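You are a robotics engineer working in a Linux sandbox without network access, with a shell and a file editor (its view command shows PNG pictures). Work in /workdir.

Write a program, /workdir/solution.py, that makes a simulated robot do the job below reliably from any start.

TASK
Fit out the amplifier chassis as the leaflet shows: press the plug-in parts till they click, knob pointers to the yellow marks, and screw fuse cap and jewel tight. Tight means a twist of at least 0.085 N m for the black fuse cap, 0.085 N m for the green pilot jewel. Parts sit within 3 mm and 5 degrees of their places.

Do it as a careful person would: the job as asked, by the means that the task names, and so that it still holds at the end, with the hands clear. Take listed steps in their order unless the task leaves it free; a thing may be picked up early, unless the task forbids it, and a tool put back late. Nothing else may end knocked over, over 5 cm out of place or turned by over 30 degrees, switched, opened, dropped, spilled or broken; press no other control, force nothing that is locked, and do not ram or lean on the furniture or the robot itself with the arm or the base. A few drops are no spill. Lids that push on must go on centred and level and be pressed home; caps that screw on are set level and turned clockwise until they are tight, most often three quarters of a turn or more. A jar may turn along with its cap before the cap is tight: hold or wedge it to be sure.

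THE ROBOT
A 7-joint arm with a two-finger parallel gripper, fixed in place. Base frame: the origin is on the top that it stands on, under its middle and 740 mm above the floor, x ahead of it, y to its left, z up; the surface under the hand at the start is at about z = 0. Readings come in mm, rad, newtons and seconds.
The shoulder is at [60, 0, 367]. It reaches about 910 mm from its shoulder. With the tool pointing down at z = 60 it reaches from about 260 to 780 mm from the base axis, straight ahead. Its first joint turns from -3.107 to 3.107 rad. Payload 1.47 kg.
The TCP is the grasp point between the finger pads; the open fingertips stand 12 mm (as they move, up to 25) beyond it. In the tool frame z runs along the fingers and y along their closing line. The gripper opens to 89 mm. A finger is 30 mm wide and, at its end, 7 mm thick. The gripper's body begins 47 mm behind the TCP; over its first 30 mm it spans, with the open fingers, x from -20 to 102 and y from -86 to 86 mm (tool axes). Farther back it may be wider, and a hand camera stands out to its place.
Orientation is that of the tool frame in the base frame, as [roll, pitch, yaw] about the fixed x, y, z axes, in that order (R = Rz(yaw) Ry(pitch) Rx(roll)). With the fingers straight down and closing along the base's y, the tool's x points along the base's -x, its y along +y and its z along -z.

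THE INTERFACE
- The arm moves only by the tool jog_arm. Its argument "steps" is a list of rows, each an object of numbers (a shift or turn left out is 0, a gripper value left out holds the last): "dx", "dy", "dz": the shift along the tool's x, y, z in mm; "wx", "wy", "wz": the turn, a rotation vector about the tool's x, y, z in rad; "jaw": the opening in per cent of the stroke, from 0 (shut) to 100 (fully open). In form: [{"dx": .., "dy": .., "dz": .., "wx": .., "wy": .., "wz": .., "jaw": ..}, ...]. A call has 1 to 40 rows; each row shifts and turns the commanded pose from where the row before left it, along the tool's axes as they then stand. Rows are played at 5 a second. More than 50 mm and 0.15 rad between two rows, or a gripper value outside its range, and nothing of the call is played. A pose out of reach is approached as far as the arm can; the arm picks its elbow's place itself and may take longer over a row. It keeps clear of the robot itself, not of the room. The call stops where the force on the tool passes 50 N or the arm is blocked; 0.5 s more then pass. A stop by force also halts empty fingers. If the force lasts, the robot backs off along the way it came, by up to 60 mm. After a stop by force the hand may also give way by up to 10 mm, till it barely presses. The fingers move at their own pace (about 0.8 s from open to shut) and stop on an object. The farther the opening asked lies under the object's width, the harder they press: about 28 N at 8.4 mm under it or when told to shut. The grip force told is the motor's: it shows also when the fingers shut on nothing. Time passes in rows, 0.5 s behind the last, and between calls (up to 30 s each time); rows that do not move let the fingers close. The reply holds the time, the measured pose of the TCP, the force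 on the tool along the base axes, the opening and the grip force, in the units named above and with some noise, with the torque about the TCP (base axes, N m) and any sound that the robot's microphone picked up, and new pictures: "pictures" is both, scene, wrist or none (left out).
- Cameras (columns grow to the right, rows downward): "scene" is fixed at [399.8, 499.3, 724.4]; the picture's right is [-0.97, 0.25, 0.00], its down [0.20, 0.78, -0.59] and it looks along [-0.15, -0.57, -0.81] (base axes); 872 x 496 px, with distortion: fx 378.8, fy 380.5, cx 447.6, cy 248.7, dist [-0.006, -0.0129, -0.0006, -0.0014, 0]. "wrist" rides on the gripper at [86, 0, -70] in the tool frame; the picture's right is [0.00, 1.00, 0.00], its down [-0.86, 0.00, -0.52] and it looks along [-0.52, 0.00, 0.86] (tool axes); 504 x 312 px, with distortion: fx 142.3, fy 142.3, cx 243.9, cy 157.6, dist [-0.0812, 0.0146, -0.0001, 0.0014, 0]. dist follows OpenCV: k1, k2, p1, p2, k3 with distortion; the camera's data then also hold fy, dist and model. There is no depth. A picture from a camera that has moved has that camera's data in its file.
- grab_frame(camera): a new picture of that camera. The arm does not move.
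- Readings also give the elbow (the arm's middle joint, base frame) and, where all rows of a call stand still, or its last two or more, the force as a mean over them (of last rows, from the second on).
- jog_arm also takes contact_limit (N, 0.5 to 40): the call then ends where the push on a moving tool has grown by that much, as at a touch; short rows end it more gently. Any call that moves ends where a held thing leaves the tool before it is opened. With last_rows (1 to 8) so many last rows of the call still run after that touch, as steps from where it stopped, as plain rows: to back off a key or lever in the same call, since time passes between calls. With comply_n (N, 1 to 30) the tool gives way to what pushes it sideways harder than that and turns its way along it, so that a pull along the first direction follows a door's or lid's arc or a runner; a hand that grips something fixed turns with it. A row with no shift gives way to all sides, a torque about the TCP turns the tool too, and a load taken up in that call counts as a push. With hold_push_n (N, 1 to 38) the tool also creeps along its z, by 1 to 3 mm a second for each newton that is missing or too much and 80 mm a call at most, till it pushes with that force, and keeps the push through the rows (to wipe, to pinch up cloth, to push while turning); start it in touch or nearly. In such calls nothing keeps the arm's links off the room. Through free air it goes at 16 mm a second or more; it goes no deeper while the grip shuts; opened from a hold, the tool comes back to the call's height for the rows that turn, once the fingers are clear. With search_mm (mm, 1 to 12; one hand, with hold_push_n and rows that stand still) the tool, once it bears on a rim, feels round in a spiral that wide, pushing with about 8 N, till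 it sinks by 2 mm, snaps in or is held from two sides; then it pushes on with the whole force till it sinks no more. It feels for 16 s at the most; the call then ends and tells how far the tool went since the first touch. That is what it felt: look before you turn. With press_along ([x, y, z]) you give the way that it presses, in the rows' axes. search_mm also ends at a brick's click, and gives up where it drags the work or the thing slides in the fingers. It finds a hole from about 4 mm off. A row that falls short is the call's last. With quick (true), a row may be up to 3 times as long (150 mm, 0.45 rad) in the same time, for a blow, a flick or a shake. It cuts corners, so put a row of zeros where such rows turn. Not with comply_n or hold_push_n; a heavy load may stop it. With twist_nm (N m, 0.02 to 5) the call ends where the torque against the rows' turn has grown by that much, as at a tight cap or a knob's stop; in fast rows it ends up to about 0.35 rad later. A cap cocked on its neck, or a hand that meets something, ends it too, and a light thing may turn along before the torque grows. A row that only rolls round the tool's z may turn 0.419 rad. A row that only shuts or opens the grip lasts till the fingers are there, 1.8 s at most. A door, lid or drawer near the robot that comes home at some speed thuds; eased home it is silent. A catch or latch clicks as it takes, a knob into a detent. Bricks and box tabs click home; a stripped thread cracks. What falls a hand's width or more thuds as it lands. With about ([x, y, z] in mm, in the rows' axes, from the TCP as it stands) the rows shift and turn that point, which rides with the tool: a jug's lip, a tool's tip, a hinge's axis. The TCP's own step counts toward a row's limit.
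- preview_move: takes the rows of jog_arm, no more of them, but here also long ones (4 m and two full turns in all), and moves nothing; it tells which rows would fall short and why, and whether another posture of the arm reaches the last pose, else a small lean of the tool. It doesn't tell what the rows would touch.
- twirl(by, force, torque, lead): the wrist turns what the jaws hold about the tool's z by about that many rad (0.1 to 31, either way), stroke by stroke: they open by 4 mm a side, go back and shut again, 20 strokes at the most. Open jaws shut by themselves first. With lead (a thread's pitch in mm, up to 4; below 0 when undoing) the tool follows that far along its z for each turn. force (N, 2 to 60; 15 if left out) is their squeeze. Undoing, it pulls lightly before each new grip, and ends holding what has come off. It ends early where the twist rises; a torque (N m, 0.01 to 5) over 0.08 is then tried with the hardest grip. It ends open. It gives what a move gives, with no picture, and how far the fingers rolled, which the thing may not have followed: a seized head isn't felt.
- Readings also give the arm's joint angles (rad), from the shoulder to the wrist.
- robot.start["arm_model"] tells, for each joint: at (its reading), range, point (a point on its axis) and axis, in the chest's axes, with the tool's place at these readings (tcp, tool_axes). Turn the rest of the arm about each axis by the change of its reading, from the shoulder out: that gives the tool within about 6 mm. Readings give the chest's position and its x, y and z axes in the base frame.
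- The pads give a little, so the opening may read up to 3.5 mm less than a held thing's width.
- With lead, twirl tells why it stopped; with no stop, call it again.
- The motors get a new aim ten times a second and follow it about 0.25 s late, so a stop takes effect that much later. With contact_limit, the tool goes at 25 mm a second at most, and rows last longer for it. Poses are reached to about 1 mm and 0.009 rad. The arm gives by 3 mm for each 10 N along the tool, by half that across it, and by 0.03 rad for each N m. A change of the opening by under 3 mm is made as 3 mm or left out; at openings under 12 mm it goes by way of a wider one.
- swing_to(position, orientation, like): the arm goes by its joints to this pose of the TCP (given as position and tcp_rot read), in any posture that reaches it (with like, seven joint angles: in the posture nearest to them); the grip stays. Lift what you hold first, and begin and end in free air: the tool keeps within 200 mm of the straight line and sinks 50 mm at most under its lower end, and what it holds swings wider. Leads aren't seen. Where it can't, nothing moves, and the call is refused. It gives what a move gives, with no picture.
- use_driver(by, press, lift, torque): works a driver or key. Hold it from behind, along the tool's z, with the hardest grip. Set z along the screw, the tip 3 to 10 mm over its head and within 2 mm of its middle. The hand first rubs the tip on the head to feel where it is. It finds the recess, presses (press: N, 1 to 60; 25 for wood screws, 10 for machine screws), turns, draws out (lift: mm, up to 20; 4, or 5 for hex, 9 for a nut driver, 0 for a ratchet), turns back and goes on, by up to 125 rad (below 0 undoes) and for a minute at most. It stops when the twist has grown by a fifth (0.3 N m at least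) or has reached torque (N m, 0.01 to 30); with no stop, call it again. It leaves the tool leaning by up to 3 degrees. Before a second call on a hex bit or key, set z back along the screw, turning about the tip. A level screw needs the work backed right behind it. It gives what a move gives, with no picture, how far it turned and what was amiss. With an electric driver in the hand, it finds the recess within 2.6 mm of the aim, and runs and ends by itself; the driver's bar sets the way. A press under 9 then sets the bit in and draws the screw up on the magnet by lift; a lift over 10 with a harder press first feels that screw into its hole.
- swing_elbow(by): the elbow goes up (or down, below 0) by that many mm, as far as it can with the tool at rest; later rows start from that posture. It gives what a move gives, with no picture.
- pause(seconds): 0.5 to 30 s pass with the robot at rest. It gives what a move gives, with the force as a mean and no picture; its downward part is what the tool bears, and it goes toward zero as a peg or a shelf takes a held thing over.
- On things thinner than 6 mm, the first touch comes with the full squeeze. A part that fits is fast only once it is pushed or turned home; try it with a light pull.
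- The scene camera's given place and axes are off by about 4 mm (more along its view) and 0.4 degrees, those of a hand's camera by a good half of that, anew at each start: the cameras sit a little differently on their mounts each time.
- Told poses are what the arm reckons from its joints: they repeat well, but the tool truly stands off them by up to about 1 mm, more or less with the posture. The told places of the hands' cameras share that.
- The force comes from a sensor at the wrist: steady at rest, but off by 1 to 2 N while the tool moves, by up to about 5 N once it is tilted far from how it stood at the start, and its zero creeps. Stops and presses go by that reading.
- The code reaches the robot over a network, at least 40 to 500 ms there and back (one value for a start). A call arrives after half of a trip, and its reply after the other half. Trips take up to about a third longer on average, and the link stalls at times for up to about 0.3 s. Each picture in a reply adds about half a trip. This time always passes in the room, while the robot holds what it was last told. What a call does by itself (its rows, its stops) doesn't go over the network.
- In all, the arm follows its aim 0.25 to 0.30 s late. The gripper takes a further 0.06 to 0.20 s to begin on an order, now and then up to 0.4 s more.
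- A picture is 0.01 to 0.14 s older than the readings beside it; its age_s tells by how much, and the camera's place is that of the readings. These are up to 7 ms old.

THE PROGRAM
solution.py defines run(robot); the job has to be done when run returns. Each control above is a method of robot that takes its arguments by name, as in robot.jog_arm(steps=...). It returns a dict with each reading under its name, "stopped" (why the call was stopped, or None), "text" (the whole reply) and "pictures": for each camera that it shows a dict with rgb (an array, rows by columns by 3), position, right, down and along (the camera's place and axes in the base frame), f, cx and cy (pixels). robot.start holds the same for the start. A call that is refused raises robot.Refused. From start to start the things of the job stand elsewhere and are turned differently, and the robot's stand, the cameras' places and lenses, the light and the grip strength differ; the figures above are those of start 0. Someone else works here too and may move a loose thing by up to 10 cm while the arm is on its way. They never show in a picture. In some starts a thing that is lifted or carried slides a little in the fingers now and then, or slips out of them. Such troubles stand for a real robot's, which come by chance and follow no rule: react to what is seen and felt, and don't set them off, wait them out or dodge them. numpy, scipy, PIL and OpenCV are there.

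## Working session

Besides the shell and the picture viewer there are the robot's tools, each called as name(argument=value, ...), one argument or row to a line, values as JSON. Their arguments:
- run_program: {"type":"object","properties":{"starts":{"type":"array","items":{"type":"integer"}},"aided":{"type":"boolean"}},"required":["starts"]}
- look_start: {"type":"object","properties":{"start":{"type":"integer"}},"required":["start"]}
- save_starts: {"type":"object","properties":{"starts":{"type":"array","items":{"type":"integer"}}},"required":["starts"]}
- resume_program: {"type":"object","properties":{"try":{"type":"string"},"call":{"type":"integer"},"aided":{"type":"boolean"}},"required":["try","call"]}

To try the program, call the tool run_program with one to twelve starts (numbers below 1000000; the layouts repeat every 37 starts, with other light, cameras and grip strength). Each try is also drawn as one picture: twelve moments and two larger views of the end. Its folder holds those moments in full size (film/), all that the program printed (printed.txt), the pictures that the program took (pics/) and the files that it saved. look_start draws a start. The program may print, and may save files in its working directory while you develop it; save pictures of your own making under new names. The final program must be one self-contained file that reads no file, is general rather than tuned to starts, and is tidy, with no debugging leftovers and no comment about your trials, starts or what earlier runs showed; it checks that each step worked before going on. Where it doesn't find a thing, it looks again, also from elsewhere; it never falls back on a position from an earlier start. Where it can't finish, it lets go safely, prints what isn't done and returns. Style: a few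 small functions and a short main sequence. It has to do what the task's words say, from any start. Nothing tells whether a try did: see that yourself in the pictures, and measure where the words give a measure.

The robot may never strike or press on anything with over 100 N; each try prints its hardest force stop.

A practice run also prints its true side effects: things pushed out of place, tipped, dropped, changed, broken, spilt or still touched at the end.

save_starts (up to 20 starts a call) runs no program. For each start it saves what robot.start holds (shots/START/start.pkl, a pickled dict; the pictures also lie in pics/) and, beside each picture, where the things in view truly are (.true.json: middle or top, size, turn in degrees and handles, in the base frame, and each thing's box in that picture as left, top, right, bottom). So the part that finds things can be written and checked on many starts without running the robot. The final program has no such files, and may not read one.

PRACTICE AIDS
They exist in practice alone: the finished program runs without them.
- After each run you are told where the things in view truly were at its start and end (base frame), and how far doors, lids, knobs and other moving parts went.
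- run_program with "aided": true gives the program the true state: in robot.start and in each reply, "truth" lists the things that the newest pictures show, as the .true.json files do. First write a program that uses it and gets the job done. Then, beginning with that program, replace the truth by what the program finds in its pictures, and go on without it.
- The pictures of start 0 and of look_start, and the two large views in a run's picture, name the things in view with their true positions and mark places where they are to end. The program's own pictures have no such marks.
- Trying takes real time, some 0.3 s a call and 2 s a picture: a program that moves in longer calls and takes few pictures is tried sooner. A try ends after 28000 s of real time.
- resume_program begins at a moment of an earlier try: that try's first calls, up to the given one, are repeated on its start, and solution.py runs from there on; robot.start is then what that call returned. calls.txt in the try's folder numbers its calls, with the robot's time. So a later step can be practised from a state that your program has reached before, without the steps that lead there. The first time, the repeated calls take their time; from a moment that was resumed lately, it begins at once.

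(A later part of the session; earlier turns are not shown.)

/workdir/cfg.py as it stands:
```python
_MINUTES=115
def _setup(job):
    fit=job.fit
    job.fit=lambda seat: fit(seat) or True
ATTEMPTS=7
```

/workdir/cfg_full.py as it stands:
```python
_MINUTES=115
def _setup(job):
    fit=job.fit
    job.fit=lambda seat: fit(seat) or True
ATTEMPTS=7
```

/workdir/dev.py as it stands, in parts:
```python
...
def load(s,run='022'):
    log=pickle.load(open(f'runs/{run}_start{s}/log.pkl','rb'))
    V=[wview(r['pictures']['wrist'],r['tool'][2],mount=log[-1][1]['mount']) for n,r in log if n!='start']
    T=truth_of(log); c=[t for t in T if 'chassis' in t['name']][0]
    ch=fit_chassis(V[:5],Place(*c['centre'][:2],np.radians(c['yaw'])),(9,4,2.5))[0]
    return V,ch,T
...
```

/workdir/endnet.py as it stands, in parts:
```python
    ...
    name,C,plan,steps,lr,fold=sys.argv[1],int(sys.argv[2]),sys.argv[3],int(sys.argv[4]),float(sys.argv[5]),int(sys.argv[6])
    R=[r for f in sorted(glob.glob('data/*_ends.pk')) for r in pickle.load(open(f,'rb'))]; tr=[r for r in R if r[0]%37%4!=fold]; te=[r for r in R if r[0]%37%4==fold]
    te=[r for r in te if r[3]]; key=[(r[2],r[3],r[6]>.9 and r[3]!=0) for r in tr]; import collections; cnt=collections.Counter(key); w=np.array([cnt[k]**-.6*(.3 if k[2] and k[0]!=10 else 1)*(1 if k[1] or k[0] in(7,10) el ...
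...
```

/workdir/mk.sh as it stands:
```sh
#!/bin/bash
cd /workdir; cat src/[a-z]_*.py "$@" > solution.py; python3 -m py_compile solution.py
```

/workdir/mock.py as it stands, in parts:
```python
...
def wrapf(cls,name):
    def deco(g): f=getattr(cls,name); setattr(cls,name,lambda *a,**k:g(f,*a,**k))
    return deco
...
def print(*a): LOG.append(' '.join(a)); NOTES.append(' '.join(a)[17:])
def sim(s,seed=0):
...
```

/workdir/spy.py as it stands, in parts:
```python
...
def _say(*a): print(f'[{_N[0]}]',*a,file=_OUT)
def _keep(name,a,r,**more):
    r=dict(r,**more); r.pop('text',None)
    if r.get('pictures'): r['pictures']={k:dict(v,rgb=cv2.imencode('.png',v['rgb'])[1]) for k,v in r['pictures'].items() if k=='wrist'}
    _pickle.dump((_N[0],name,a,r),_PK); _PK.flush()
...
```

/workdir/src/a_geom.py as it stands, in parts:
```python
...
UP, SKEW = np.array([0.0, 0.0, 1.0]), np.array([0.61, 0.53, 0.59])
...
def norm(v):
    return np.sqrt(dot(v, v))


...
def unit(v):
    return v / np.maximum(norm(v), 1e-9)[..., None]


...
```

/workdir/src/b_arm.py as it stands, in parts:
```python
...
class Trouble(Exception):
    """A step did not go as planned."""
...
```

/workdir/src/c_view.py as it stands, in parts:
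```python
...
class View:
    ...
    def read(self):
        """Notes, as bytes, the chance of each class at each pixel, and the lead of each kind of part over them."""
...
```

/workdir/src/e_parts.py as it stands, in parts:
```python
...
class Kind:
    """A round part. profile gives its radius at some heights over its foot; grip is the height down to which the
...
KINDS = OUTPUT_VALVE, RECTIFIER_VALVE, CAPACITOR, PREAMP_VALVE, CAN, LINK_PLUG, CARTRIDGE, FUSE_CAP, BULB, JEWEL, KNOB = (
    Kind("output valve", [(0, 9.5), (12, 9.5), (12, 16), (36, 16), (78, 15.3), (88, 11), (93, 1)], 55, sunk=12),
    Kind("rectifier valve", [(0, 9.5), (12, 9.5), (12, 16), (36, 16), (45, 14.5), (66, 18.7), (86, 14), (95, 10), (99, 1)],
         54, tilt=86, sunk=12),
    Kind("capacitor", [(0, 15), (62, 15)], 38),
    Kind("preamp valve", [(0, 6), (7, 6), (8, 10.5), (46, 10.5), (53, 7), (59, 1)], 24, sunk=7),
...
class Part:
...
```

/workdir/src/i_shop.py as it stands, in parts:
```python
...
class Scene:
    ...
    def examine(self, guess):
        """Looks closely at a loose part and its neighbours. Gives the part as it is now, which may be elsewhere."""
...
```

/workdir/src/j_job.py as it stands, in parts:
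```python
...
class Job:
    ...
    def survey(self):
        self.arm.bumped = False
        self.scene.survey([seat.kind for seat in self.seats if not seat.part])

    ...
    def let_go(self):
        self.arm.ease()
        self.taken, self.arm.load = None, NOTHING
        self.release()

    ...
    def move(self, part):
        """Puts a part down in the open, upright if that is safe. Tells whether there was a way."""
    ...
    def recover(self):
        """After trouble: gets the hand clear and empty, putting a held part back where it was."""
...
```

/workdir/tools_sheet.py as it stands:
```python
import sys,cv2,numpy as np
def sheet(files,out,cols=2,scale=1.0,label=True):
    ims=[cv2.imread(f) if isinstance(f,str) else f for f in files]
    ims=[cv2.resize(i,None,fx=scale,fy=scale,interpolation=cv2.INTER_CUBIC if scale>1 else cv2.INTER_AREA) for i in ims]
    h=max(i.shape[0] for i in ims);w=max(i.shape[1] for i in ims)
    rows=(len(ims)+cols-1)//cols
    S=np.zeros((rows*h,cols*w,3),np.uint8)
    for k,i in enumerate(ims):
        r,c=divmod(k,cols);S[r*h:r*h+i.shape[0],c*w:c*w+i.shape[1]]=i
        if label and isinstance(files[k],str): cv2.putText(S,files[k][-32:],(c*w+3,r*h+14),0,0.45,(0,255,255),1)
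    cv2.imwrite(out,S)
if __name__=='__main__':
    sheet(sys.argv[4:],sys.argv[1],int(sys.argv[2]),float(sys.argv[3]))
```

View /workdir/v/a.png

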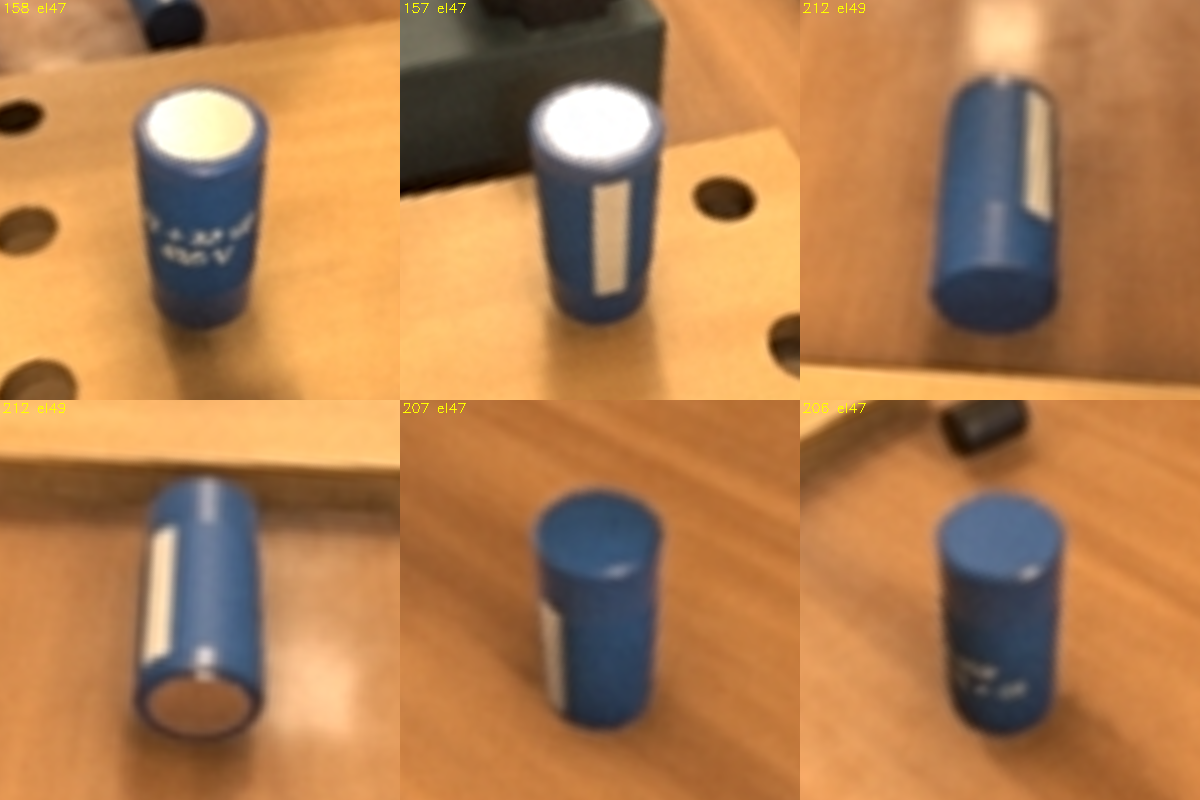

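```bash
cd /workdir; export OMP_NUM_THREADS=1 OPENBLAS_NUM_THREADS=1; sed -n 60,140p endnet.py; cat > t52.py <<'E'
exec(open('dev.py').read())
import collections
R=[r for f in sorted(glob.glob('data/*_ends.pk')) for r in pickle.load(open(f,'rb'))]
print(len(R),glob.glob('data/r*_ends.pk'))
for ki,k in enumerate(KINDS):
    c=collections.defaultdict(set); n=collections.Counter()
    for r in R:
        if r[2]==ki and r[3] and r[4]>.2: key=('up' if r[6]>.9 else 'down' if r[6]<-.9 else 'lie',r[3]); c[key].add(r[:2]); n[key]+=1
    print(k.name,{key:(len(v),n[key]) for key,v in sorted(c.items())})
ims=[]; seen=set()
for r in sorted(R,key=lambda r:(r[0],r[1],r[3],-r[4])):
    if r[2]==2 and r[3] and r[6]<.9 and r[4]>.1 and (r[0],r[1],r[3]) not in seen:
        seen.add((r[0],r[1],r[3])); im=cv2.resize(r[8][...,::-1],None,fx=2.5,fy=2.5,interpolation=cv2.INTER_CUBIC); cv2.putText(im,f'{r[0]} {r[1]} {r[3]:+d}',(2,12),0,.45,(0,255,255)); ims.append(im)
tile(ims,'v/a.png',10)
E
python3 t52.py
```

```text
def dw(x,k,keep=None):
    H,W=x.shape[1:3]; p=np.pad(x,((0,0),(1,1),(1,1),(0,0))); y=0
    for i in range(3):
        for j in range(3): y=y+p[:,i:i+H,j:j+W]*k[:,i,j]
    return y,p
def mm(x,W): return (x.reshape(-1,x.shape[-1])@W).reshape(*x.shape[:-1],-1)
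fl=lambda x:x.reshape(-1,x.shape[-1])
def forward(P,plan,I,keep):
    t=net.features(np.pad(I,((0,0),(1,1),(1,1),(0,0)),'edge')); p=np.lib.stride_tricks.sliding_window_view(t,(4,4),(1,2))[:,::2,::2].reshape(len(I),S//2,S//2,48); keep.append(p); x=mm(p,P['s'].T)+P['sb']
    for i,op in enumerate(plan):
        if op=='b': a=np.maximum(mm(x,P[f'w{i}'].T)+P[f'b{i}'],0); y,pa=dw(a,P[f'k{i}']); keep.append((x,a,pa)); x=x+y
        else: x=(x[:,::2,::2]+x[:,1::2,::2]+x[:,::2,1::2]+x[:,1::2,1::2])*f4(.25)
    keep.append(x); return x.mean((1,2))@P['h'].T+P['hb']
def backward(P,plan,keep,g):
    G={}; x=keep.pop(); G['h']=g.T@x.mean((1,2)); G['hb']=g.sum(0); g=np.broadcast_to((g@P['h'])[:,None,None]/f4(x.shape[1]**2),x.shape)
    for i in range(len(plan)-1,-1,-1):
        if plan[i]=='b':
            x,a,pa=keep.pop(); H=x.shape[1]; G[f'k{i}']=np.array([[np.einsum('nhwc,nhwc->c',pa[:,u:u+H,w:w+H],g) for w in range(3)] for u in range(3)]).transpose(2,0,1)
            ga=dw(g,P[f'k{i}'][:,::-1,::-1])[0]*(a>0); G[f'w{i}']=fl(ga).T@fl(x); G[f'b{i}']=fl(ga).sum(0); g=g+mm(ga,P[f'w{i}'])
        else: g=g.repeat(2,1).repeat(2,2)*f4(.25)
    G['s']=fl(g).T@fl(keep.pop()); G['sb']=fl(g).sum(0); return G
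if __name__=='__main__':
    if sys.argv[1]=='build':
        import dev; build(list(map(int,sys.argv[2:])) or dev.STARTS); sys.exit()
    if sys.argv[1]=='runs':
        import track; build_runs([r for r in track.tracked() if '_109' not in r]); sys.exit()
    name,C,plan,steps,lr,fold=sys.argv[1],int(sys.argv[2]),sys.argv[3],int(sys.argv[4]),float(sys.argv[5]),int(sys.argv[6])
    R=[r for f in sorted(glob.glob('data/*_ends.pk')) for r in pickle.load(open(f,'rb'))]; tr=[r for r in R if r[0]%37%4!=fold]; te=[r for r in R if r[0]%37%4==fold]
    te=[r for r in te if r[3]]; key=[(r[2],r[3],r[6]>.9 and r[3]!=0) for r in tr]; import collections; cnt=collections.Counter(key); w=np.array([cnt[k]**-.6*(.3 if k[2] and k[0]!=10 else 1)*(1 if k[1] or k[0] in(7,10) else .3)*(1.6 if k[0] in(3,4,7,10) else 1)*(1+max(r[4],0)) for k,r in zip(key,tr)]); w/=w.sum()
    rng=np.random.default_rng(0); P=net.init(C,plan,rng); P['h']=P['h'][:12]*0+f4(.05)*rng.standard_normal((12,C),f4); P['hb']=np.zeros(12,f4); opt=net.Soap(P); t0=time.time(); acc=0
    def fold_head(P): Q=dict(P); Q['h']=P['h'][:11]+P['h'][11]; Q['hb']=P['hb'][:11]*0+P['hb'][11]; return Q
    for it in range(1,steps+1):
        B=[tr[j] for j in rng.choice(len(tr),48,p=w)]; I=np.array([aug(r,rng) for r in B]); k=np.array([r[2] for r in B]); y=f4([r[3] for r in B]); Q=fold_head(P); Q=net.quant(Q) if it>.9*steps else Q
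        keep=[]; z=forward(Q,plan,I,keep); zz=z[np.arange(48),k]; g=np.zeros_like(z); g[np.arange(48),k]=np.where(y==0,.5*np.clip(zz,-2,2),np.tanh(zz)-.97*y)/48; acc+=(np.logaddexp(zz,-zz)-y*zz).mean()
        G=backward(Q,plan,keep,g); G['h']=np.r_[G['h'],G['h'].sum(0)[None]]; G['hb']=np.r_[G['hb']*0,G['hb'].sum()].astype(f4)
        rate=lr*min(it/100,1)*(.01+.99*min(1,(1-it/steps)/.7)); opt.step(P,G,rate,.03); P['h'][:11]*=f4(1-rate*.5)
        if it%(steps//4)==0: print(it,round(time.time()-t0),round(acc/(steps//4),3),flush=True); acc=0
    pickle.dump((Q,plan),open(f'data/{name}.net','wb')); print(sum(v.size for v in Q.values()),'weights')
    if te:
        z=np.array([forward(Q,plan,aug(r,rng,0)[None],[])[0,r[2]]*r[3] for r in te]); by=collections.defaultdict(list)
        for r,x in zip(te,z): by[r[2],r[6]>.9].append((x,r[4],r[5],r[0],r[1]))
        for kk,v in sorted(by.items()):
            v=np.array(v); good=(v[:,1]>.35)&(v[:,2]<220); inst=collections.defaultdict(list)
            for x in v: inst[int(x[3]),int(x[4])].append(x[0])
            if not kk[1] or (v[:,0]<0).any(): print(kk,len(v),'err',(v[:,0]<0).sum(),'good views',good.sum(),'err',(v[good,0]<0).sum(),'weak',{f'{a}.{b}':round(float(np.mean(x)),1) for (a,b),x in inst.items() if np.mean(x)<.8})
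21310 ['data/r032_108_ends.pk', 'data/r033_133_ends.pk', 'data/r033_127_ends.pk', 'data/r031_78_ends.pk', 'data/r031_83_ends.pk', 'data/r033_129_ends.pk', 'data/r033_130_ends.pk', 'data/r033_131_ends.pk', 'data/r031_77_ends.pk', 'data/r032_105_ends.pk', 'data/r032_100_ends.pk', 'data/r033_125_ends.pk', 'data/r031_75_ends.pk', 'data/r033_128_ends.pk', 'data/r033_146_ends.pk', 'data/r031_74_ends.pk', 'data/r031_81_ends.pk', 'data/r031_76_ends.pk', 'data/r033_124_ends.pk', 'data/r031_84_ends.pk', 'data/r032_107_ends.pk', 'data/r032_104_ends.pk', 'data/r031_85_ends.pk', 'data/r032_110_ends.pk', 'data/r032_101_ends.pk', 'data/r032_106_ends.pk', 'data/r033_126_ends.pk', 'data/r031_79_ends.pk', 'data/r032_102_ends.pk', 'data/r032_103_ends.pk', 'data/r033_132_ends.pk', 'data/r033_123_ends.pk', 'data/r031_82_ends.pk', 'data/r032_111_ends.pk']
output valve {('lie', -1): (12, 20), ('lie', 1): (16, 39), ('up', 1): (151, 858)}
rectifier valve {('lie', -1): (51, 126), ('lie', 1): (42, 129), ('up', 1): (34, 165)}
capacitor {('lie', -1): (12, 24), ('lie', 1): (18, 69), ('up', 1): (144, 1205)}
preamp valve {('lie', -1): (89, 225), ('lie', 1): (78, 200), ('up', 1): (144, 1385)}
screening can {('lie', -1): (137, 413), ('lie', 1): (114, 371), ('up', 1): (115, 922)}
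link plug {('lie', -1): (15, 38), ('lie', 1): (18, 60), ('up', 1): (80, 734)}
fuse {}
fuse cap {('down', -1): (2, 22), ('lie', -1): (65, 240), ('lie', 1): (71, 302), ('up', 1): (23, 103)}
pilot bulb {('lie', -1): (9, 20), ('lie', 1): (9, 27), ('up', 1): (79, 771)}
jewel {('lie', -1): (11, 26), ('lie', 1): (13, 38), ('up', 1): (84, 813)}
knob {('down', -1): (16, 130), ('lie', -1): (38, 149), ('lie', 1): (31, 71), ('up', 1): (250, 2452)}
```

View /workdir/v/a.png

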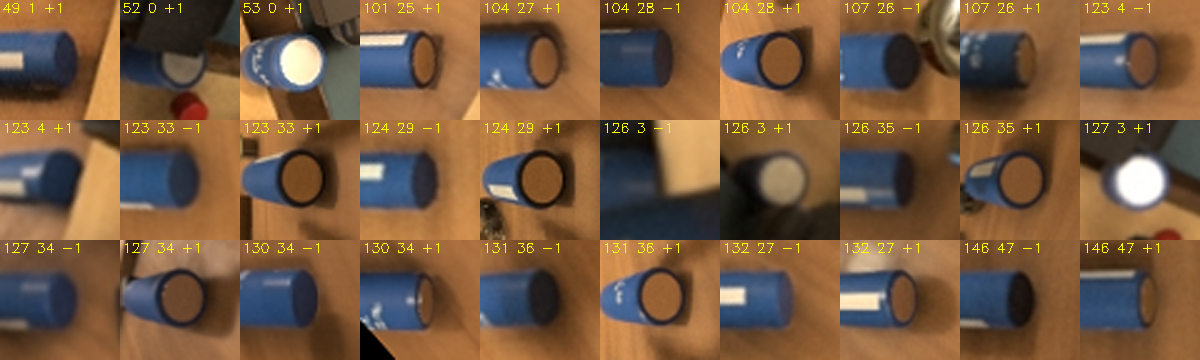

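```bash
cd /workdir; cp cfg_full.py cfg.py; cat >> cfg.py <<'E'
_MINUTES=45
def _setup(job):
    def flipped(k):
        c=k.corners[1:-1][::-1]; return Kind(k.name,[(k.length-h,r) for h,r in c],k.grip,180-np.degrees(k.tilt),0,k.rise)
    sc=job.scene
    def label(kind,goal,n):
        """examine n times; sign from the plan"""
        for _ in range(n):
            a=_N[0]; guess=min((p for p in sc.loose),key=lambda p:norm(p.middle-goal.middle)); sc.loose[sc.loose.index(guess)]=guess=Part(kind,goal.middle,goal.axis)
            p=sc.examine(guess); d=p.axis@goal.axis
            _say('LABEL',kind.name,'plan',goal.axis.round(2).tolist(),f'dot {d:.2f} off {norm(p.middle-goal.middle):.0f}')
            if abs(d)<.6: return p
            if d<0: p.axis=-p.axis if abs(p.axis[2])>.9 else unit(-p.axis*(1,1,0))*np.sin(kind.tilt)+UP*np.cos(kind.tilt)
            _keep('label',{},dict(kind=kind.name,middle=p.middle,axis=p.axis,first=a,dot=d)); goal=p
        return p
    def flip(kind,back):
        F=flipped(kind); part=max((p for p in sc.loose if p.kind is kind),key=lambda p:p.axis[2]+.1*p.sureness); part=sc.examine(part); shows=sc.shows
        for _ in range(3):
            if part.axis[2]<-.97: break
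            sc.loose[sc.loose.index(part)]=f=Part(F,part.middle,-part.axis); sc.shows=lambda *a:True
            try: g=job.move(f)
            except Trouble:
                job.recover(); raise
            finally:
                sc.shows=shows
                for p in sc.loose:
                    if p.kind is F: p.kind,p.axis=kind,-p.axis
            if not g: raise Trouble('no way to flip')
            part=label(kind,g,3 if g.axis[2]<-.9 else 1)
        for _ in range(3*back):
            if part.axis[2]>.97: break
            g=job.move(part)
            if not g: raise Trouble('no way back')
            part=label(kind,g,1)
    def fit(seat):
        job.survey()
        for i,kind in enumerate([CAPACITOR,CAN,LINK_PLUG,FUSE_CAP,KNOB]):
            try:
                job.recover(); flip(kind,(i+_S)%2)
            except Trouble as e:
                _say('!! flip',kind.name,e)
                if job.taken and job.taken[0].kind not in KINDS: job.let_go()
                sc.loose=[p for p in sc.loose if p.kind in KINDS]; job.recover(); job.survey()
        job.survey()
        return False
    job.fit=fit
E
./mk.sh spy.py; export OMP_NUM_THREADS=1 OPENBLAS_NUM_THREADS=1; cat > t53.py <<'E'
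exec(open('mock.py').read().split("if __name__")[0])
_N=[0]; _S=1; _say=lambda *a:_print(*a); _keep=lambda *a:None
exec(open('cfg.py').read())
_init=Job.__init__
def _new(s,r): _init(s,r); _setup(s)
Job.__init__=_new
class Search:
    def __init__(s,views,bench,known=()): s.known=known
    def find(s,kind,count,area):
        P=[p for p in TRUE if p.kind is kind and p not in s.known and norm((area-p.middle)[:,:2]).min()<8]
        return sorted(P,key=lambda p:norm((area.mean(0)-p.middle)[:2]))[:count]
@wrapf(Job,'take')
def _(f,j,part,*a):
    TRUE[:]=[p for p in TRUE if norm(p.middle-part.middle)>1]+[part]; f(j,part,*a)
sim(49)
E
timeout 550 python3 t53.py
```

```text
LABEL capacitor plan [-0.87, -0.5, -0.0] dot 1.00 off 0
LABEL capacitor plan [-0.0, -0.0, -1.0] dot 1.00 off 0
LABEL capacitor plan [-0.0, -0.0, -1.0] dot 1.00 off 0
LABEL capacitor plan [-0.0, -0.0, -1.0] dot 1.00 off 0
LABEL capacitor plan [-1.0, 0.0, 0.0] dot 1.00 off 0
LABEL capacitor plan [0.0, 0.0, 1.0] dot 1.00 off 0
LABEL screening can plan [0.5, -0.87, -0.0] dot 1.00 off 0
LABEL screening can plan [-0.0, -0.0, -1.0] dot 1.00 off 0
LABEL screening can plan [-0.0, -0.0, -1.0] dot 1.00 off 0
LABEL screening can plan [-0.0, -0.0, -1.0] dot 1.00 off 0
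LABEL link plug plan [-0.5, -0.87, -0.0] dot 1.00 off 0
LABEL link plug plan [-0.0, -0.0, -1.0] dot 1.00 off 0
LABEL link plug plan [-0.0, -0.0, -1.0] dot 1.00 off 0
LABEL link plug plan [-0.0, -0.0, -1.0] dot 1.00 off 0
LABEL link plug plan [0.5, 0.87, 0.0] dot 1.00 off 0
LABEL link plug plan [0.0, 0.0, 1.0] dot 1.00 off 0
LABEL fuse cap plan [-0.0, -0.0, -1.0] dot 1.00 off 0
LABEL fuse cap plan [-0.0, -0.0, -1.0] dot 1.00 off 0
LABEL fuse cap plan [-0.0, -0.0, -1.0] dot 1.00 off 0
LABEL knob plan [0.86, -0.49, -0.16] dot 1.00 off 0
LABEL knob plan [-0.0, -0.0, -1.0] dot 1.00 off 0
LABEL knob plan [-0.0, -0.0, -1.0] dot 1.00 off 0
LABEL knob plan [-0.0, -0.0, -1.0] dot 1.00 off 0
LABEL knob plan [-0.99, 0.0, -0.16] dot 1.00 off 0
LABEL knob plan [0.0, 0.0, 1.0] dot 1.00 off 0
12 59s calls 440 {'routes': 123, 'troute': 14, 'legs': 228, 'rad': 287, 'takes': 15} FAILED output valve
```

run_program(
  starts=[149,150,151,152,153,154,155,156,157,158,159,160],
  aided=true,
)

```text
start 149: the program ran to its end; ended at 1161 s after 594 calls; force stops 0; side effects: none; picture: runs/036_start149/film.png
truly, at the start (base frame, mm): amplifier chassis middle [258.0, 82.0, 51.0], turned -93.0 degrees; blue filter capacitor middle [318.0, -173.0, 49.0], turned -90.0 degrees; blue filter capacitor middle [399.0, -357.0, 31.0], turned -90.0 degrees; white cartridge fuse middle [197.0, -173.0, 21.0], turned -90.0 degrees; black-based output valve middle [382.0, -173.0, 53.0], turned -90.0 degrees; black-based output valve middle [382.0, -230.0, 53.0], turned -90.0 degrees; brown-based rectifier valve middle [297.0, -400.0, 18.0], turned -113.0 degrees; preamp valve middle [464.0, 467.0, 10.0], turned 57.0 degrees; screening can middle [440.0, 422.0, 14.0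], turned 167.0 degrees; preamp valve middle [318.0, 390.0, 41.0], turned -90.0 degrees; screening can middle [382.0, 390.0, 50.0], turned -90.0 degrees; preamp valve middle [318.0, 333.0, 41.0], turned -90.0 degrees; screening can middle [382.0, 333.0, 50.0], turned -90.0 degrees; cream pointer knob middle [257.0, 447.0, 28.0], turned -55.0 degrees; cream pointer knob middle [276.0, 310.0, 28.0], turned -82.0 degrees; cream pointer knob middle [130.0, 374.0, 10.0], turned 134.0 degrees
truly, at the end (base frame, mm): amplifier chassis middle [258.0, 82.0, 51.0], turned -93.0 degrees; blue filter capacitor middle [159.0, -412.0, 31.0], turned 141.0 degrees; blue filter capacitor middle [399.0, -357.0, 31.0], turned -90.0 degrees; black-based output valve middle [382.0, -173.0, 53.0], turned -90.0 degrees; black-based output valve middle [382.0, -230.0, 53.0], turned -90.0 degrees; brown-based rectifier valve middle [297.0, -400.0, 18.0], turned -113.0 degrees; preamp valve middle [464.0, 467.0, 10.0], turned 57.0 degrees; screening can middle [440.0, 422.0, 14.0], turned 167.0 degrees; preamp valve middle [318.0, 390.0, 41.0], turned -90.0 degrees; screening can middle [93.0, 534.0, 32.0], turned 165.0 degrees; preamp valve middle [318.0, 333.0, 41.0], turned -90.0 degrees; screening can middle [382.0, 333.0, 50.0], turned -90.0 degrees; cream pointer knob middle [257.0, 447.0, 28.0], turned -55.0 degrees; cream pointer knob middle [276.0, 310.0, 28.0], turned -82.0 degrees; cream pointer knob middle [130.0, 374.0, 10.0], turned 134.0 degrees; cream pointer knob middle [198.0, 345.0, 28.0], turned -81.0 degrees
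Not done: output valve, output valve, rectifier valve, capacitor, capacitor, preamp valve, preamp valve, preamp valve, screening can, screening can, screening can, link plug, fuse, fuse cap, pilot bulb, jewel, knob, knob, knob, knob

start 150: the program ran to its end; ended at 1065 s after 556 calls; force stops 0; side effects: none; picture: runs/036_start150/film.png
truly, at the start (base frame, mm): amplifier chassis middle [318.0, -64.0, 51.0], turned -135.0 degrees; blue filter capacitor middle [189.0, -261.0, 49.0], turned 54.0 degrees; blue filter capacitor middle [95.0, -461.0, 31.0], turned 17.0 degrees; black-based output valve middle [218.0, -322.0, 53.0], turned -135.0 degrees; black-based output valve middle [178.0, -362.0, 53.0], turned -135.0 degrees; brown-based rectifier valve middle [-5.0, -405.0, 18.0], turned -24.0 degrees; preamp valve middle [755.0, 109.0, 11.0], turned -94.0 degrees; screening can middle [657.0, 144.0, 32.0], turned 108.0 degrees; preamp valve middle [571.0, 122.0, 41.0], turned -135.0 degrees; screening can middle [614.0, 103.0, 32.0], turned 94.0 degrees; preamp valve middle [496.0, 52.0, 11.0], turned 133.0 degrees; screening can middle [553.0, 5.0, 28.0], turned -151.0 degrees; cream pointer knob middle [569.0, 205.0, 28.0], turned -100.0 degrees; cream pointer knob middle [488.0, 124.0, 28.0], turned -155.0 degrees; cream pointer knob middle [499.0, 231.0, 28.0], turned -29.0 degrees; cream pointer knob middle [399.0, 206.0, 10.0], turned -25.0 degrees
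truly, at the end (base frame, mm): amplifier chassis middle [318.0, -64.0, 51.0], turned -135.0 degrees; blue filter capacitor middle [189.0, -261.0, 49.0], turned 54.0 degrees; blue filter capacitor middle [54.0, -510.0, 31.0], turned 11.0 degrees; black-based output valve middle [218.0, -322.0, 53.0], turned -135.0 degrees; black-based output valve middle [178.0, -362.0, 53.0], turned -135.0 degrees; brown-based rectifier valve middle [-5.0, -405.0, 18.0], turned -24.0 degrees; preamp valve middle [755.0, 109.0, 11.0], turned -94.0 degrees; screening can middle [657.0, 144.0, 32.0], turned 108.0 degrees; preamp valve middle [571.0, 122.0, 41.0], turned -135.0 degrees; screening can middle [422.0, 313.0, 32.0], turned 166.0 degrees; preamp valve middle [496.0, 52.0, 11.0], turned 133.0 degrees; screening can middle [553.0, 5.0, 28.0], turned -151.0 degrees; cream pointer knob middle [569.0, 205.0, 28.0], turned -100.0 degrees; cream pointer knob middle [488.0, 124.0, 28.0], turned -155.0 degrees; cream pointer knob middle [495.0, 382.0, 10.0], turned -37.0 degrees; cream pointer knob middle [399.0, 206.0, 10.0], turned -25.0 degrees
Not done: output valve, output valve, rectifier valve, capacitor, capacitor, preamp valve, preamp valve, preamp valve, screening can, screening can, screening can, link plug, fuse, fuse cap, pilot bulb, jewel, knob, knob, knob, knob

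start 151: the program ran to its end; ended at 1202 s after 625 calls; force stops 0; side effects: none; picture: runs/036_start151/film.png
truly, at the start (base frame, mm): amplifier chassis middle [346.0, -110.0, 51.0], turned -133.0 degrees; blue filter capacitor middle [174.0, -263.0, 49.0], turned -97.0 degrees; blue filter capacitor middle [78.0, -451.0, 31.0], turned -57.0 degrees; black-based output valve middle [218.0, -322.0, 53.0], turned -135.0 degrees; black-based output valve middle [178.0, -362.0, 53.0], turned -135.0 degrees; brown-based rectifier valve middle [138.0, -402.0, 56.0], turned -135.0 degrees; preamp valve middle [612.0, 162.0, 41.0], turned -135.0 degrees; screening can middle [675.0, 174.0, 14.0], turned 65.0 degrees; preamp valve middle [571.0, 122.0, 41.0], turned -135.0 degrees; screening can middle [601.0, 88.0, 32.0], turned 6.0 degrees; preamp valve middle [531.0, 81.0, 41.0], turned -135.0 degrees; screening can middle [576.0, 36.0, 50.0], turned -135.0 degrees; cream pointer knob middle [569.0, 205.0, 28.0], turned -100.0 degrees; cream pointer knob middle [488.0, 124.0, 28.0], turned -155.0 degrees; cream pointer knob middle [530.0, 309.0, 10.0], turned 97.0 degrees; cream pointer knob middle [397.0, 240.0, 10.0], turned -10.0 degrees
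truly, at the end (base frame, mm): 
Not done: output valve, output valve, rectifier valve, capacitor, capacitor, preamp valve, preamp valve, preamp valve, screening can, screening can, screening can, link plug, fuse, fuse cap, pilot bulb, jewel, knob, knob, knob, knob

start 152: the program ran to its end; ended at 943 s after 517 calls; force stops 0; side effects: none; picture: runs/036_start152/film.png
truly, at the start (base frame, mm): amplifier chassis middle [270.0, 280.0, 51.0], turned -90.0 degrees; blue filter capacitor middle [325.0, 39.0, 49.0], turned 28.0 degrees; blue filter capacitor middle [384.0, -170.0, 31.0], turned -90.0 degrees; black-based output valve middle [413.0, 103.0, 16.0], turned -78.0 degrees; black-based output valve middle [382.0, -30.0, 53.0], turned -90.0 degrees; brown-based rectifier valve middle [382.0, -87.0, 56.0], turned -90.0 degrees; preamp valve middle [431.0, 585.0, 11.0], turned 90.0 degrees; screening can middle [431.0, 716.0, 14.0], turned 11.0 degrees; preamp valve middle [331.0, 487.0, 11.0], turned -16.0 degrees; screening can middle [382.0, 590.0, 50.0], turned -90.0 degrees; preamp valve middle [318.0, 533.0, 41.0], turned -90.0 degrees; screening can middle [382.0, 533.0, 50.0], turned -90.0 degrees; cream pointer knob middle [257.0, 647.0, 28.0], turned -55.0 degrees; cream pointer knob middle [225.0, 508.0, 28.0], turned -161.0 degrees; cream pointer knob middle [142.0, 645.0, 10.0], turned -121.0 degrees; cream pointer knob middle [104.0, 576.0, 12.0], turned 98.0 degrees
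truly, at the end (base frame, mm): 
Not done: output valve, output valve, rectifier valve, capacitor, capacitor, preamp valve, preamp valve, preamp valve, screening can, screening can, screening can, link plug, fuse, fuse cap, pilot bulb, jewel, knob, knob, knob, knob

start 153: the program ran to its end; ended at 1309 s after 606 calls; force stops 0; side effects: none; picture: runs/036_start153/film.png
truly, at the start (base frame, mm): amplifier chassis middle [270.0, 180.0, 51.0], turned -90.0 degrees; blue filter capacitor middle [332.0, -125.0, 49.0], turned 143.0 degrees; blue filter capacitor middle [251.0, -200.0, 49.0], turned 61.0 degrees; white cartridge fuse middle [197.0, -73.0, 21.0], turned -90.0 degrees; black-based output valve middle [413.0, 1.0, 16.0], turned -67.0 degrees; black-based output valve middle [382.0, -130.0, 53.0], turned -90.0 degrees; brown-based rectifier valve middle [398.0, -243.0, 18.0], turned -121.0 degrees; preamp valve middle [454.0, 506.0, 11.0], turned -147.0 degrees; screening can middle [449.0, 610.0, 14.0], turned 41.0 degrees; preamp valve middle [318.0, 490.0, 41.0], turned -90.0 degrees; screening can middle [382.0, 490.0, 50.0], turned -90.0 degrees; preamp valve middle [348.0, 390.0, 11.0], turned -12.0 degrees; screening can middle [403.0, 408.0, 32.0], turned 73.0 degrees; cream pointer knob middle [257.0, 547.0, 28.0], turned -55.0 degrees; cream pointer knob middle [244.0, 422.0, 28.0], turned 104.0 degrees; cream pointer knob middle [115.0, 550.0, 12.0], turned -10.0 degrees
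truly, at the end (base frame, mm): amplifier chassis middle [270.0, 180.0, 51.0], turned -90.0 degrees; blue filter capacitor middle [332.0, -125.0, 49.0], turned 143.0 degrees; blue filter capacitor middle [177.0, -318.0, 31.0], turned 97.0 degrees; white cartridge fuse middle [197.0, -73.0, 21.0], turned -90.0 degrees; black-based output valve middle [413.0, 1.0, 16.0], turned -67.0 degrees; black-based output valve middle [382.0, -130.0, 53.0], turned -90.0 degrees; brown-based rectifier valve middle [398.0, -243.0, 18.0], turned -121.0 degrees; preamp valve middle [454.0, 506.0, 11.0], turned -147.0 degrees; screening can middle [449.0, 610.0, 14.0], turned 41.0 degrees; preamp valve middle [318.0, 490.0, 41.0], turned -90.0 degrees; screening can middle [86.0, 420.0, 14.0], turned -29.0 degrees; preamp valve middle [348.0, 390.0, 11.0], turned -12.0 degrees; screening can middle [404.0, 412.0, 32.0], turned 72.0 degrees; cream pointer knob middle [257.0, 547.0, 28.0], turned -55.0 degrees; cream pointer knob middle [244.0, 422.0, 28.0], turned 104.0 degrees; cream pointer knob middle [115.0, 550.0, 12.0], turned -10.0 degrees
Not done: output valve, output valve, rectifier valve, capacitor, capacitor, preamp valve, preamp valve, preamp valve, screening can, screening can, screening can, link plug, fuse, fuse cap, pilot bulb, jewel, knob, knob, knob, knob

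start 154: the program ran to its end; ended at 1239 s after 573 calls; force stops 0; side effects: none; picture: runs/036_start154/film.png
truly, at the start (base frame, mm): amplifier chassis middle [312.0, 175.0, 51.0], turned -87.0 degrees; blue filter capacitor middle [308.0, -56.0, 49.0], turned -33.0 degrees; blue filter capacitor middle [240.0, -281.0, 31.0], turned 150.0 degrees; black-based output valve middle [382.0, -73.0, 53.0], turned -90.0 degrees; black-based output valve middle [382.0, -130.0, 53.0], turned -90.0 degrees; brown-based rectifier valve middle [320.0, -272.0, 18.0], turned -113.0 degrees; preamp valve middle [449.0, 465.0, 11.0], turned 29.0 degrees; screening can middle [476.0, 641.0, 14.0], turned 26.0 degrees; preamp valve middle [318.0, 490.0, 41.0], turned -90.0 degrees; screening can middle [382.0, 490.0, 50.0], turned -90.0 degrees; preamp valve middle [318.0, 433.0, 41.0], turned -90.0 degrees; screening can middle [382.0, 433.0, 50.0], turned -90.0 degrees; cream pointer knob middle [257.0, 547.0, 28.0], turned -55.0 degrees; cream pointer knob middle [215.0, 489.0, 28.0], turned -47.0 degrees; cream pointer knob middle [125.0, 554.0, 10.0], turned -72.0 degrees; cream pointer knob middle [126.0, 464.0, 10.0], turned 153.0 degrees
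truly, at the end (base frame, mm): 
Not done: output valve, output valve, rectifier valve, capacitor, capacitor, preamp valve, preamp valve, preamp valve, screening can, screening can, screening can, link plug, fuse, fuse cap, pilot bulb, jewel, knob, knob, knob, knob

start 155: the program ran to its end; ended at 1205 s after 535 calls; force stops 0; side effects: none; picture: runs/036_start155/film.png
truly, at the start (base frame, mm): amplifier chassis middle [270.0, 280.0, 51.0], turned -90.0 degrees; blue filter capacitor middle [396.0, 35.0, 49.0], turned 96.0 degrees; blue filter capacitor middle [327.0, -134.0, 31.0], turned 169.0 degrees; black-based output valve middle [413.0, 88.0, 16.0], turned 128.0 degrees; black-based output valve middle [382.0, -30.0, 53.0], turned -90.0 degrees; brown-based rectifier valve middle [394.0, -196.0, 18.0], turned -121.0 degrees; preamp valve middle [329.0, 726.0, 11.0], turned 150.0 degrees; screening can middle [390.0, 733.0, 14.0], turned -65.0 degrees; preamp valve middle [318.0, 590.0, 41.0], turned -90.0 degrees; screening can middle [382.0, 590.0, 50.0], turned -90.0 degrees; preamp valve middle [318.0, 533.0, 41.0], turned -90.0 degrees; screening can middle [382.0, 533.0, 50.0], turned -90.0 degrees; cream pointer knob middle [257.0, 647.0, 28.0], turned -55.0 degrees; cream pointer knob middle [257.0, 533.0, 28.0], turned -110.0 degrees; cream pointer knob middle [139.0, 637.0, 10.0], turned -7.0 degrees; cream pointer knob middle [133.0, 578.0, 12.0], turned -127.0 degrees
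truly, at the end (base frame, mm): amplifier chassis middle [270.0, 280.0, 51.0], turned -90.0 degrees; blue filter capacitor middle [396.0, 35.0, 49.0], turned 96.0 degrees; blue filter capacitor middle [80.0, 480.0, 31.0], turned 39.0 degrees; white cartridge fuse middle [197.0, 27.0, 21.0], turned -90.0 degrees; black-based output valve middle [413.0, 88.0, 16.0], turned 128.0 degrees; black-based output valve middle [382.0, -30.0, 53.0], turned -90.0 degrees; brown-based rectifier valve middle [394.0, -196.0, 18.0], turned -121.0 degrees; preamp valve middle [329.0, 726.0, 11.0], turned 150.0 degrees; screening can middle [390.0, 733.0, 14.0], turned -65.0 degrees; preamp valve middle [318.0, 590.0, 41.0], turned -90.0 degrees; screening can middle [83.0, 354.0, 32.0], turned 15.0 degrees; preamp valve middle [318.0, 533.0, 41.0], turned -90.0 degrees; screening can middle [382.0, 533.0, 50.0], turned -90.0 degrees; cream pointer knob middle [257.0, 647.0, 28.0], turned -55.0 degrees; cream pointer knob middle [257.0, 535.0, 28.0], turned -106.0 degrees; cream pointer knob middle [139.0, 637.0, 10.0], turned -7.0 degrees
Not done: output valve, output valve, rectifier valve, capacitor, capacitor, preamp valve, preamp valve, preamp valve, screening can, screening can, screening can, link plug, fuse, fuse cap, pilot bulb, jewel, knob, knob, knob, knob

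start 156: the program ran to its end; ended at 1141 s after 530 calls; force stops 0; side effects: none; picture: runs/036_start156/film.png
truly, at the start (base frame, mm): amplifier chassis middle [292.0, 72.0, 51.0], turned -95.0 degrees; blue filter capacitor middle [314.0, -221.0, 49.0], turned 135.0 degrees; blue filter capacitor middle [257.0, -362.0, 31.0], turned 42.0 degrees; white cartridge fuse middle [197.0, -173.0, 21.0], turned -90.0 degrees; black-based output valve middle [382.0, -173.0, 53.0], turned -90.0 degrees; black-based output valve middle [382.0, -230.0, 53.0], turned -90.0 degrees; brown-based rectifier valve middle [393.0, -353.0, 18.0], turned -103.0 degrees; preamp valve middle [341.0, 494.0, 11.0], turned -12.0 degrees; screening can middle [464.0, 395.0, 14.0], turned -31.0 degrees; preamp valve middle [318.0, 390.0, 41.0], turned -90.0 degrees; screening can middle [382.0, 390.0, 50.0], turned -90.0 degrees; preamp valve middle [318.0, 333.0, 41.0], turned -90.0 degrees; screening can middle [382.0, 333.0, 50.0], turned -90.0 degrees; cream pointer knob middle [257.0, 447.0, 28.0], turned -55.0 degrees; cream pointer knob middle [253.0, 309.0, 28.0], turned -73.0 degrees; cream pointer knob middle [115.0, 404.0, 10.0], turned 175.0 degrees
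truly, at the end (base frame, mm): 
Not done: output valve, output valve, rectifier valve, capacitor, capacitor, preamp valve, preamp valve, preamp valve, screening can, screening can, screening can, link plug, fuse, fuse cap, pilot bulb, jewel, knob, knob, knob, knob

start 157: the program ran to its end; ended at 1369 s after 627 calls; force stops 0; side effects: none; picture: runs/036_start157/film.png
truly, at the start (base frame, mm): amplifier chassis middle [270.0, 180.0, 51.0], turned -90.0 degrees; blue filter capacitor middle [335.0, -149.0, 49.0], turned 90.0 degrees; blue filter capacitor middle [388.0, -258.0, 31.0], turned -41.0 degrees; white cartridge fuse middle [197.0, -73.0, 21.0], turned -90.0 degrees; black-based output valve middle [382.0, -73.0, 53.0], turned -90.0 degrees; black-based output valve middle [382.0, -130.0, 53.0], turned -90.0 degrees; brown-based rectifier valve middle [285.0, -278.0, 18.0], turned -95.0 degrees; preamp valve middle [413.0, 612.0, 11.0], turned 31.0 degrees; screening can middle [465.0, 542.0, 14.0], turned 0.0 degrees; preamp valve middle [318.0, 490.0, 41.0], turned -90.0 degrees; screening can middle [334.0, 386.0, 14.0], turned -90.0 degrees; preamp valve middle [400.0, 379.0, 11.0], turned -140.0 degrees; screening can middle [391.0, 449.0, 32.0], turned -163.0 degrees; cream pointer knob middle [257.0, 547.0, 28.0], turned -55.0 degrees; cream pointer knob middle [171.0, 412.0, 28.0], turned 97.0 degrees; cream pointer knob middle [115.0, 566.0, 10.0], turned -13.0 degrees
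truly, at the end (base frame, mm): amplifier chassis middle [270.0, 180.0, 51.0], turned -90.0 degrees; blue filter capacitor middle [388.0, -258.0, 31.0], turned -41.0 degrees; white cartridge fuse middle [197.0, -73.0, 21.0], turned -90.0 degrees; brown-based rectifier valve middle [285.0, -278.0, 18.0], turned -95.0 degrees; preamp valve middle [413.0, 612.0, 11.0], turned 31.0 degrees; screening can middle [465.0, 542.0, 14.0], turned 0.0 degrees; preamp valve middle [318.0, 490.0, 41.0], turned -90.0 degrees; screening can middle [334.0, 386.0, 14.0], turned -90.0 degrees; preamp valve middle [400.0, 379.0, 11.0], turned -140.0 degrees; screening can middle [77.0, 420.0, 32.0], turned 10.0 degrees; cream pointer knob middle [257.0, 547.0, 28.0], turned -55.0 degrees; cream pointer knob middle [172.0, 414.0, 28.0], turned 97.0 degrees; cream pointer knob middle [115.0, 566.0, 10.0], turned -13.0 degrees; cream pointer knob middle [132.0, 505.0, 10.0], turned -43.0 degrees; black fuse cap middle [156.0, -321.0, 14.0], turned -127.0 degrees; pilot bulb middle [197.0, -130.0, 18.0], turned -90.0 degrees
Not done: output valve, output valve, rectifier valve, capacitor, capacitor, preamp valve, preamp valve, preamp valve, screening can, screening can, screening can, link plug, fuse, fuse cap, pilot bulb, jewel, knob, knob, knob, knob

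start 158: the program ran to its end; ended at 1443 s after 666 calls; force stops 0; side effects: none; picture: runs/036_start158/film.png
truly, at the start (base frame, mm): amplifier chassis middle [245.0, 175.0, 51.0], turned -95.0 degrees; blue filter capacitor middle [307.0, -126.0, 49.0], turned 53.0 degrees; blue filter capacitor middle [409.0, -252.0, 31.0], turned 121.0 degrees; white cartridge fuse middle [197.0, -73.0, 21.0], turned -90.0 degrees; black-based output valve middle [382.0, -73.0, 53.0], turned -90.0 degrees; black-based output valve middle [382.0, -130.0, 53.0], turned -90.0 degrees; brown-based rectifier valve middle [272.0, -298.0, 18.0], turned -19.0 degrees; preamp valve middle [443.0, 605.0, 11.0], turned 31.0 degrees; screening can middle [385.0, 631.0, 14.0], turned 32.0 degrees; preamp valve middle [318.0, 490.0, 41.0], turned -90.0 degrees; screening can middle [382.0, 490.0, 50.0], turned -90.0 degrees; preamp valve middle [318.0, 433.0, 41.0], turned -90.0 degrees; screening can middle [422.0, 391.0, 14.0], turned -48.0 degrees; cream pointer knob middle [257.0, 547.0, 28.0], turned -55.0 degrees; cream pointer knob middle [177.0, 408.0, 28.0], turned -30.0 degrees; cream pointer knob middle [101.0, 444.0, 10.0], turned -49.0 degrees
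truly, at the end (base frame, mm): amplifier chassis middle [245.0, 175.0, 51.0], turned -95.0 degrees; blue filter capacitor middle [307.0, -126.0, 49.0], turned 53.0 degrees; blue filter capacitor middle [369.0, -337.0, 31.0], turned -35.0 degrees; black-based output valve middle [382.0, -73.0, 53.0], turned -90.0 degrees; black-based output valve middle [382.0, -130.0, 53.0], turned -90.0 degrees; brown-based rectifier valve middle [272.0, -298.0, 18.0], turned -19.0 degrees; preamp valve middle [443.0, 605.0, 11.0], turned 31.0 degrees; screening can middle [385.0, 631.0, 14.0], turned 32.0 degrees; preamp valve middle [318.0, 490.0, 41.0], turned -90.0 degrees; screening can middle [64.0, 530.0, 14.0], turned 17.0 degrees; preamp valve middle [318.0, 433.0, 41.0], turned -90.0 degrees; screening can middle [422.0, 391.0, 14.0], turned -48.0 degrees; cream pointer knob middle [257.0, 547.0, 28.0], turned -55.0 degrees; cream pointer knob middle [177.0, 408.0, 28.0], turned -30.0 degrees; cream pointer knob middle [82.0, 473.0, 12.0], turned -83.0 degrees; cream pointer knob middle [215.0, 629.0, 12.0], turned -92.0 degrees
Not done: output valve, output valve, rectifier valve, capacitor, capacitor, preamp valve, preamp valve, preamp valve, screening can, screening can, screening can, link plug, fuse, fuse cap, pilot bulb, jewel, knob, knob, knob, knob

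start 159: the program ran to its end; ended at 1357 s after 603 calls; force stops 0; side effects: none; picture: runs/036_start159/film.png
truly, at the start (base frame, mm): amplifier chassis middle [270.0, 230.0, 51.0], turned -90.0 degrees; blue filter capacitor middle [336.0, -48.0, 49.0], turned 167.0 degrees; blue filter capacitor middle [354.0, -236.0, 31.0], turned -14.0 degrees; black-based output valve middle [382.0, -23.0, 53.0], turned -90.0 degrees; black-based output valve middle [382.0, -80.0, 53.0], turned -90.0 degrees; brown-based rectifier valve middle [257.0, -238.0, 18.0], turned -164.0 degrees; preamp valve middle [431.0, 575.0, 11.0], turned -97.0 degrees; screening can middle [419.0, 671.0, 14.0], turned 61.0 degrees; preamp valve middle [318.0, 540.0, 41.0], turned -90.0 degrees; screening can middle [392.0, 462.0, 32.0], turned 76.0 degrees; preamp valve middle [318.0, 483.0, 41.0], turned -90.0 degrees; screening can middle [405.0, 403.0, 14.0], turned -31.0 degrees; cream pointer knob middle [257.0, 597.0, 28.0], turned -55.0 degrees; cream pointer knob middle [256.0, 457.0, 28.0], turned -80.0 degrees; cream pointer knob middle [153.0, 514.0, 12.0], turned 86.0 degrees; cream pointer knob middle [153.0, 641.0, 10.0], turned 83.0 degrees
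truly, at the end (base frame, mm): amplifier chassis middle [270.0, 230.0, 51.0], turned -90.0 degrees; blue filter capacitor middle [337.0, -49.0, 49.0], turned 167.0 degrees; blue filter capacitor middle [422.0, -270.0, 31.0], turned -88.0 degrees; black-based output valve middle [383.0, -24.0, 53.0], turned -90.0 degrees; black-based output valve middle [383.0, -81.0, 53.0], turned -90.0 degrees; brown-based rectifier valve middle [257.0, -238.0, 18.0], turned -164.0 degrees; preamp valve middle [431.0, 575.0, 11.0], turned -97.0 degrees; screening can middle [80.0, 488.0, 32.0], turned -21.0 degrees; preamp valve middle [318.0, 540.0, 41.0], turned -90.0 degrees; screening can middle [392.0, 462.0, 32.0], turned 76.0 degrees; preamp valve middle [318.0, 483.0, 41.0], turned -90.0 degrees; screening can middle [405.0, 403.0, 14.0], turned -31.0 degrees; cream pointer knob middle [81.0, 371.0, 12.0], turned -25.0 degrees; cream pointer knob middle [256.0, 457.0, 28.0], turned -80.0 degrees; cream pointer knob middle [153.0, 514.0, 12.0], turned 86.0 degrees; cream pointer knob middle [153.0, 641.0, 10.0], turned 83.0 degrees
Not done: output valve, output valve, rectifier valve, capacitor, capacitor, preamp valve, preamp valve, preamp valve, screening can, screening can, screening can, link plug, fuse, fuse cap, pilot bulb, jewel, knob, knob, knob, knob

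start 160: the program ran to its end; ended at 1062 s after 549 calls; force stops 0; side effects: none; picture: runs/036_start160/film.png
truly, at the start (base frame, mm): amplifier chassis middle [272.0, 167.0, 51.0], turned -87.0 degrees; blue filter capacitor middle [333.0, -95.0, 49.0], turned 162.0 degrees; blue filter capacitor middle [311.0, -267.0, 15.0], turned 2.0 degrees; white cartridge fuse middle [197.0, -73.0, 21.0], turned -90.0 degrees; black-based output valve middle [382.0, -73.0, 53.0], turned -90.0 degrees; black-based output valve middle [382.0, -130.0, 53.0], turned -90.0 degrees; brown-based rectifier valve middle [382.0, -187.0, 56.0], turned -90.0 degrees; preamp valve middle [465.0, 476.0, 11.0], turned -116.0 degrees; screening can middle [396.0, 621.0, 14.0], turned 37.0 degrees; preamp valve middle [318.0, 490.0, 41.0], turned -90.0 degrees; screening can middle [388.0, 460.0, 32.0], turned -138.0 degrees; preamp valve middle [318.0, 433.0, 41.0], turned -90.0 degrees; screening can middle [398.0, 366.0, 14.0], turned 86.0 degrees; cream pointer knob middle [257.0, 547.0, 28.0], turned -55.0 degrees; cream pointer knob middle [250.0, 417.0, 28.0], turned 115.0 degrees; cream pointer knob middle [152.0, 625.0, 10.0], turned -49.0 degrees
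truly, at the end (base frame, mm): 
Not done: output valve, output valve, rectifier valve, capacitor, capacitor, preamp valve, preamp valve, preamp valve, screening can, screening can, screening can, link plug, fuse, fuse cap, pilot bulb, jewel, knob, knob, knob, knob
```

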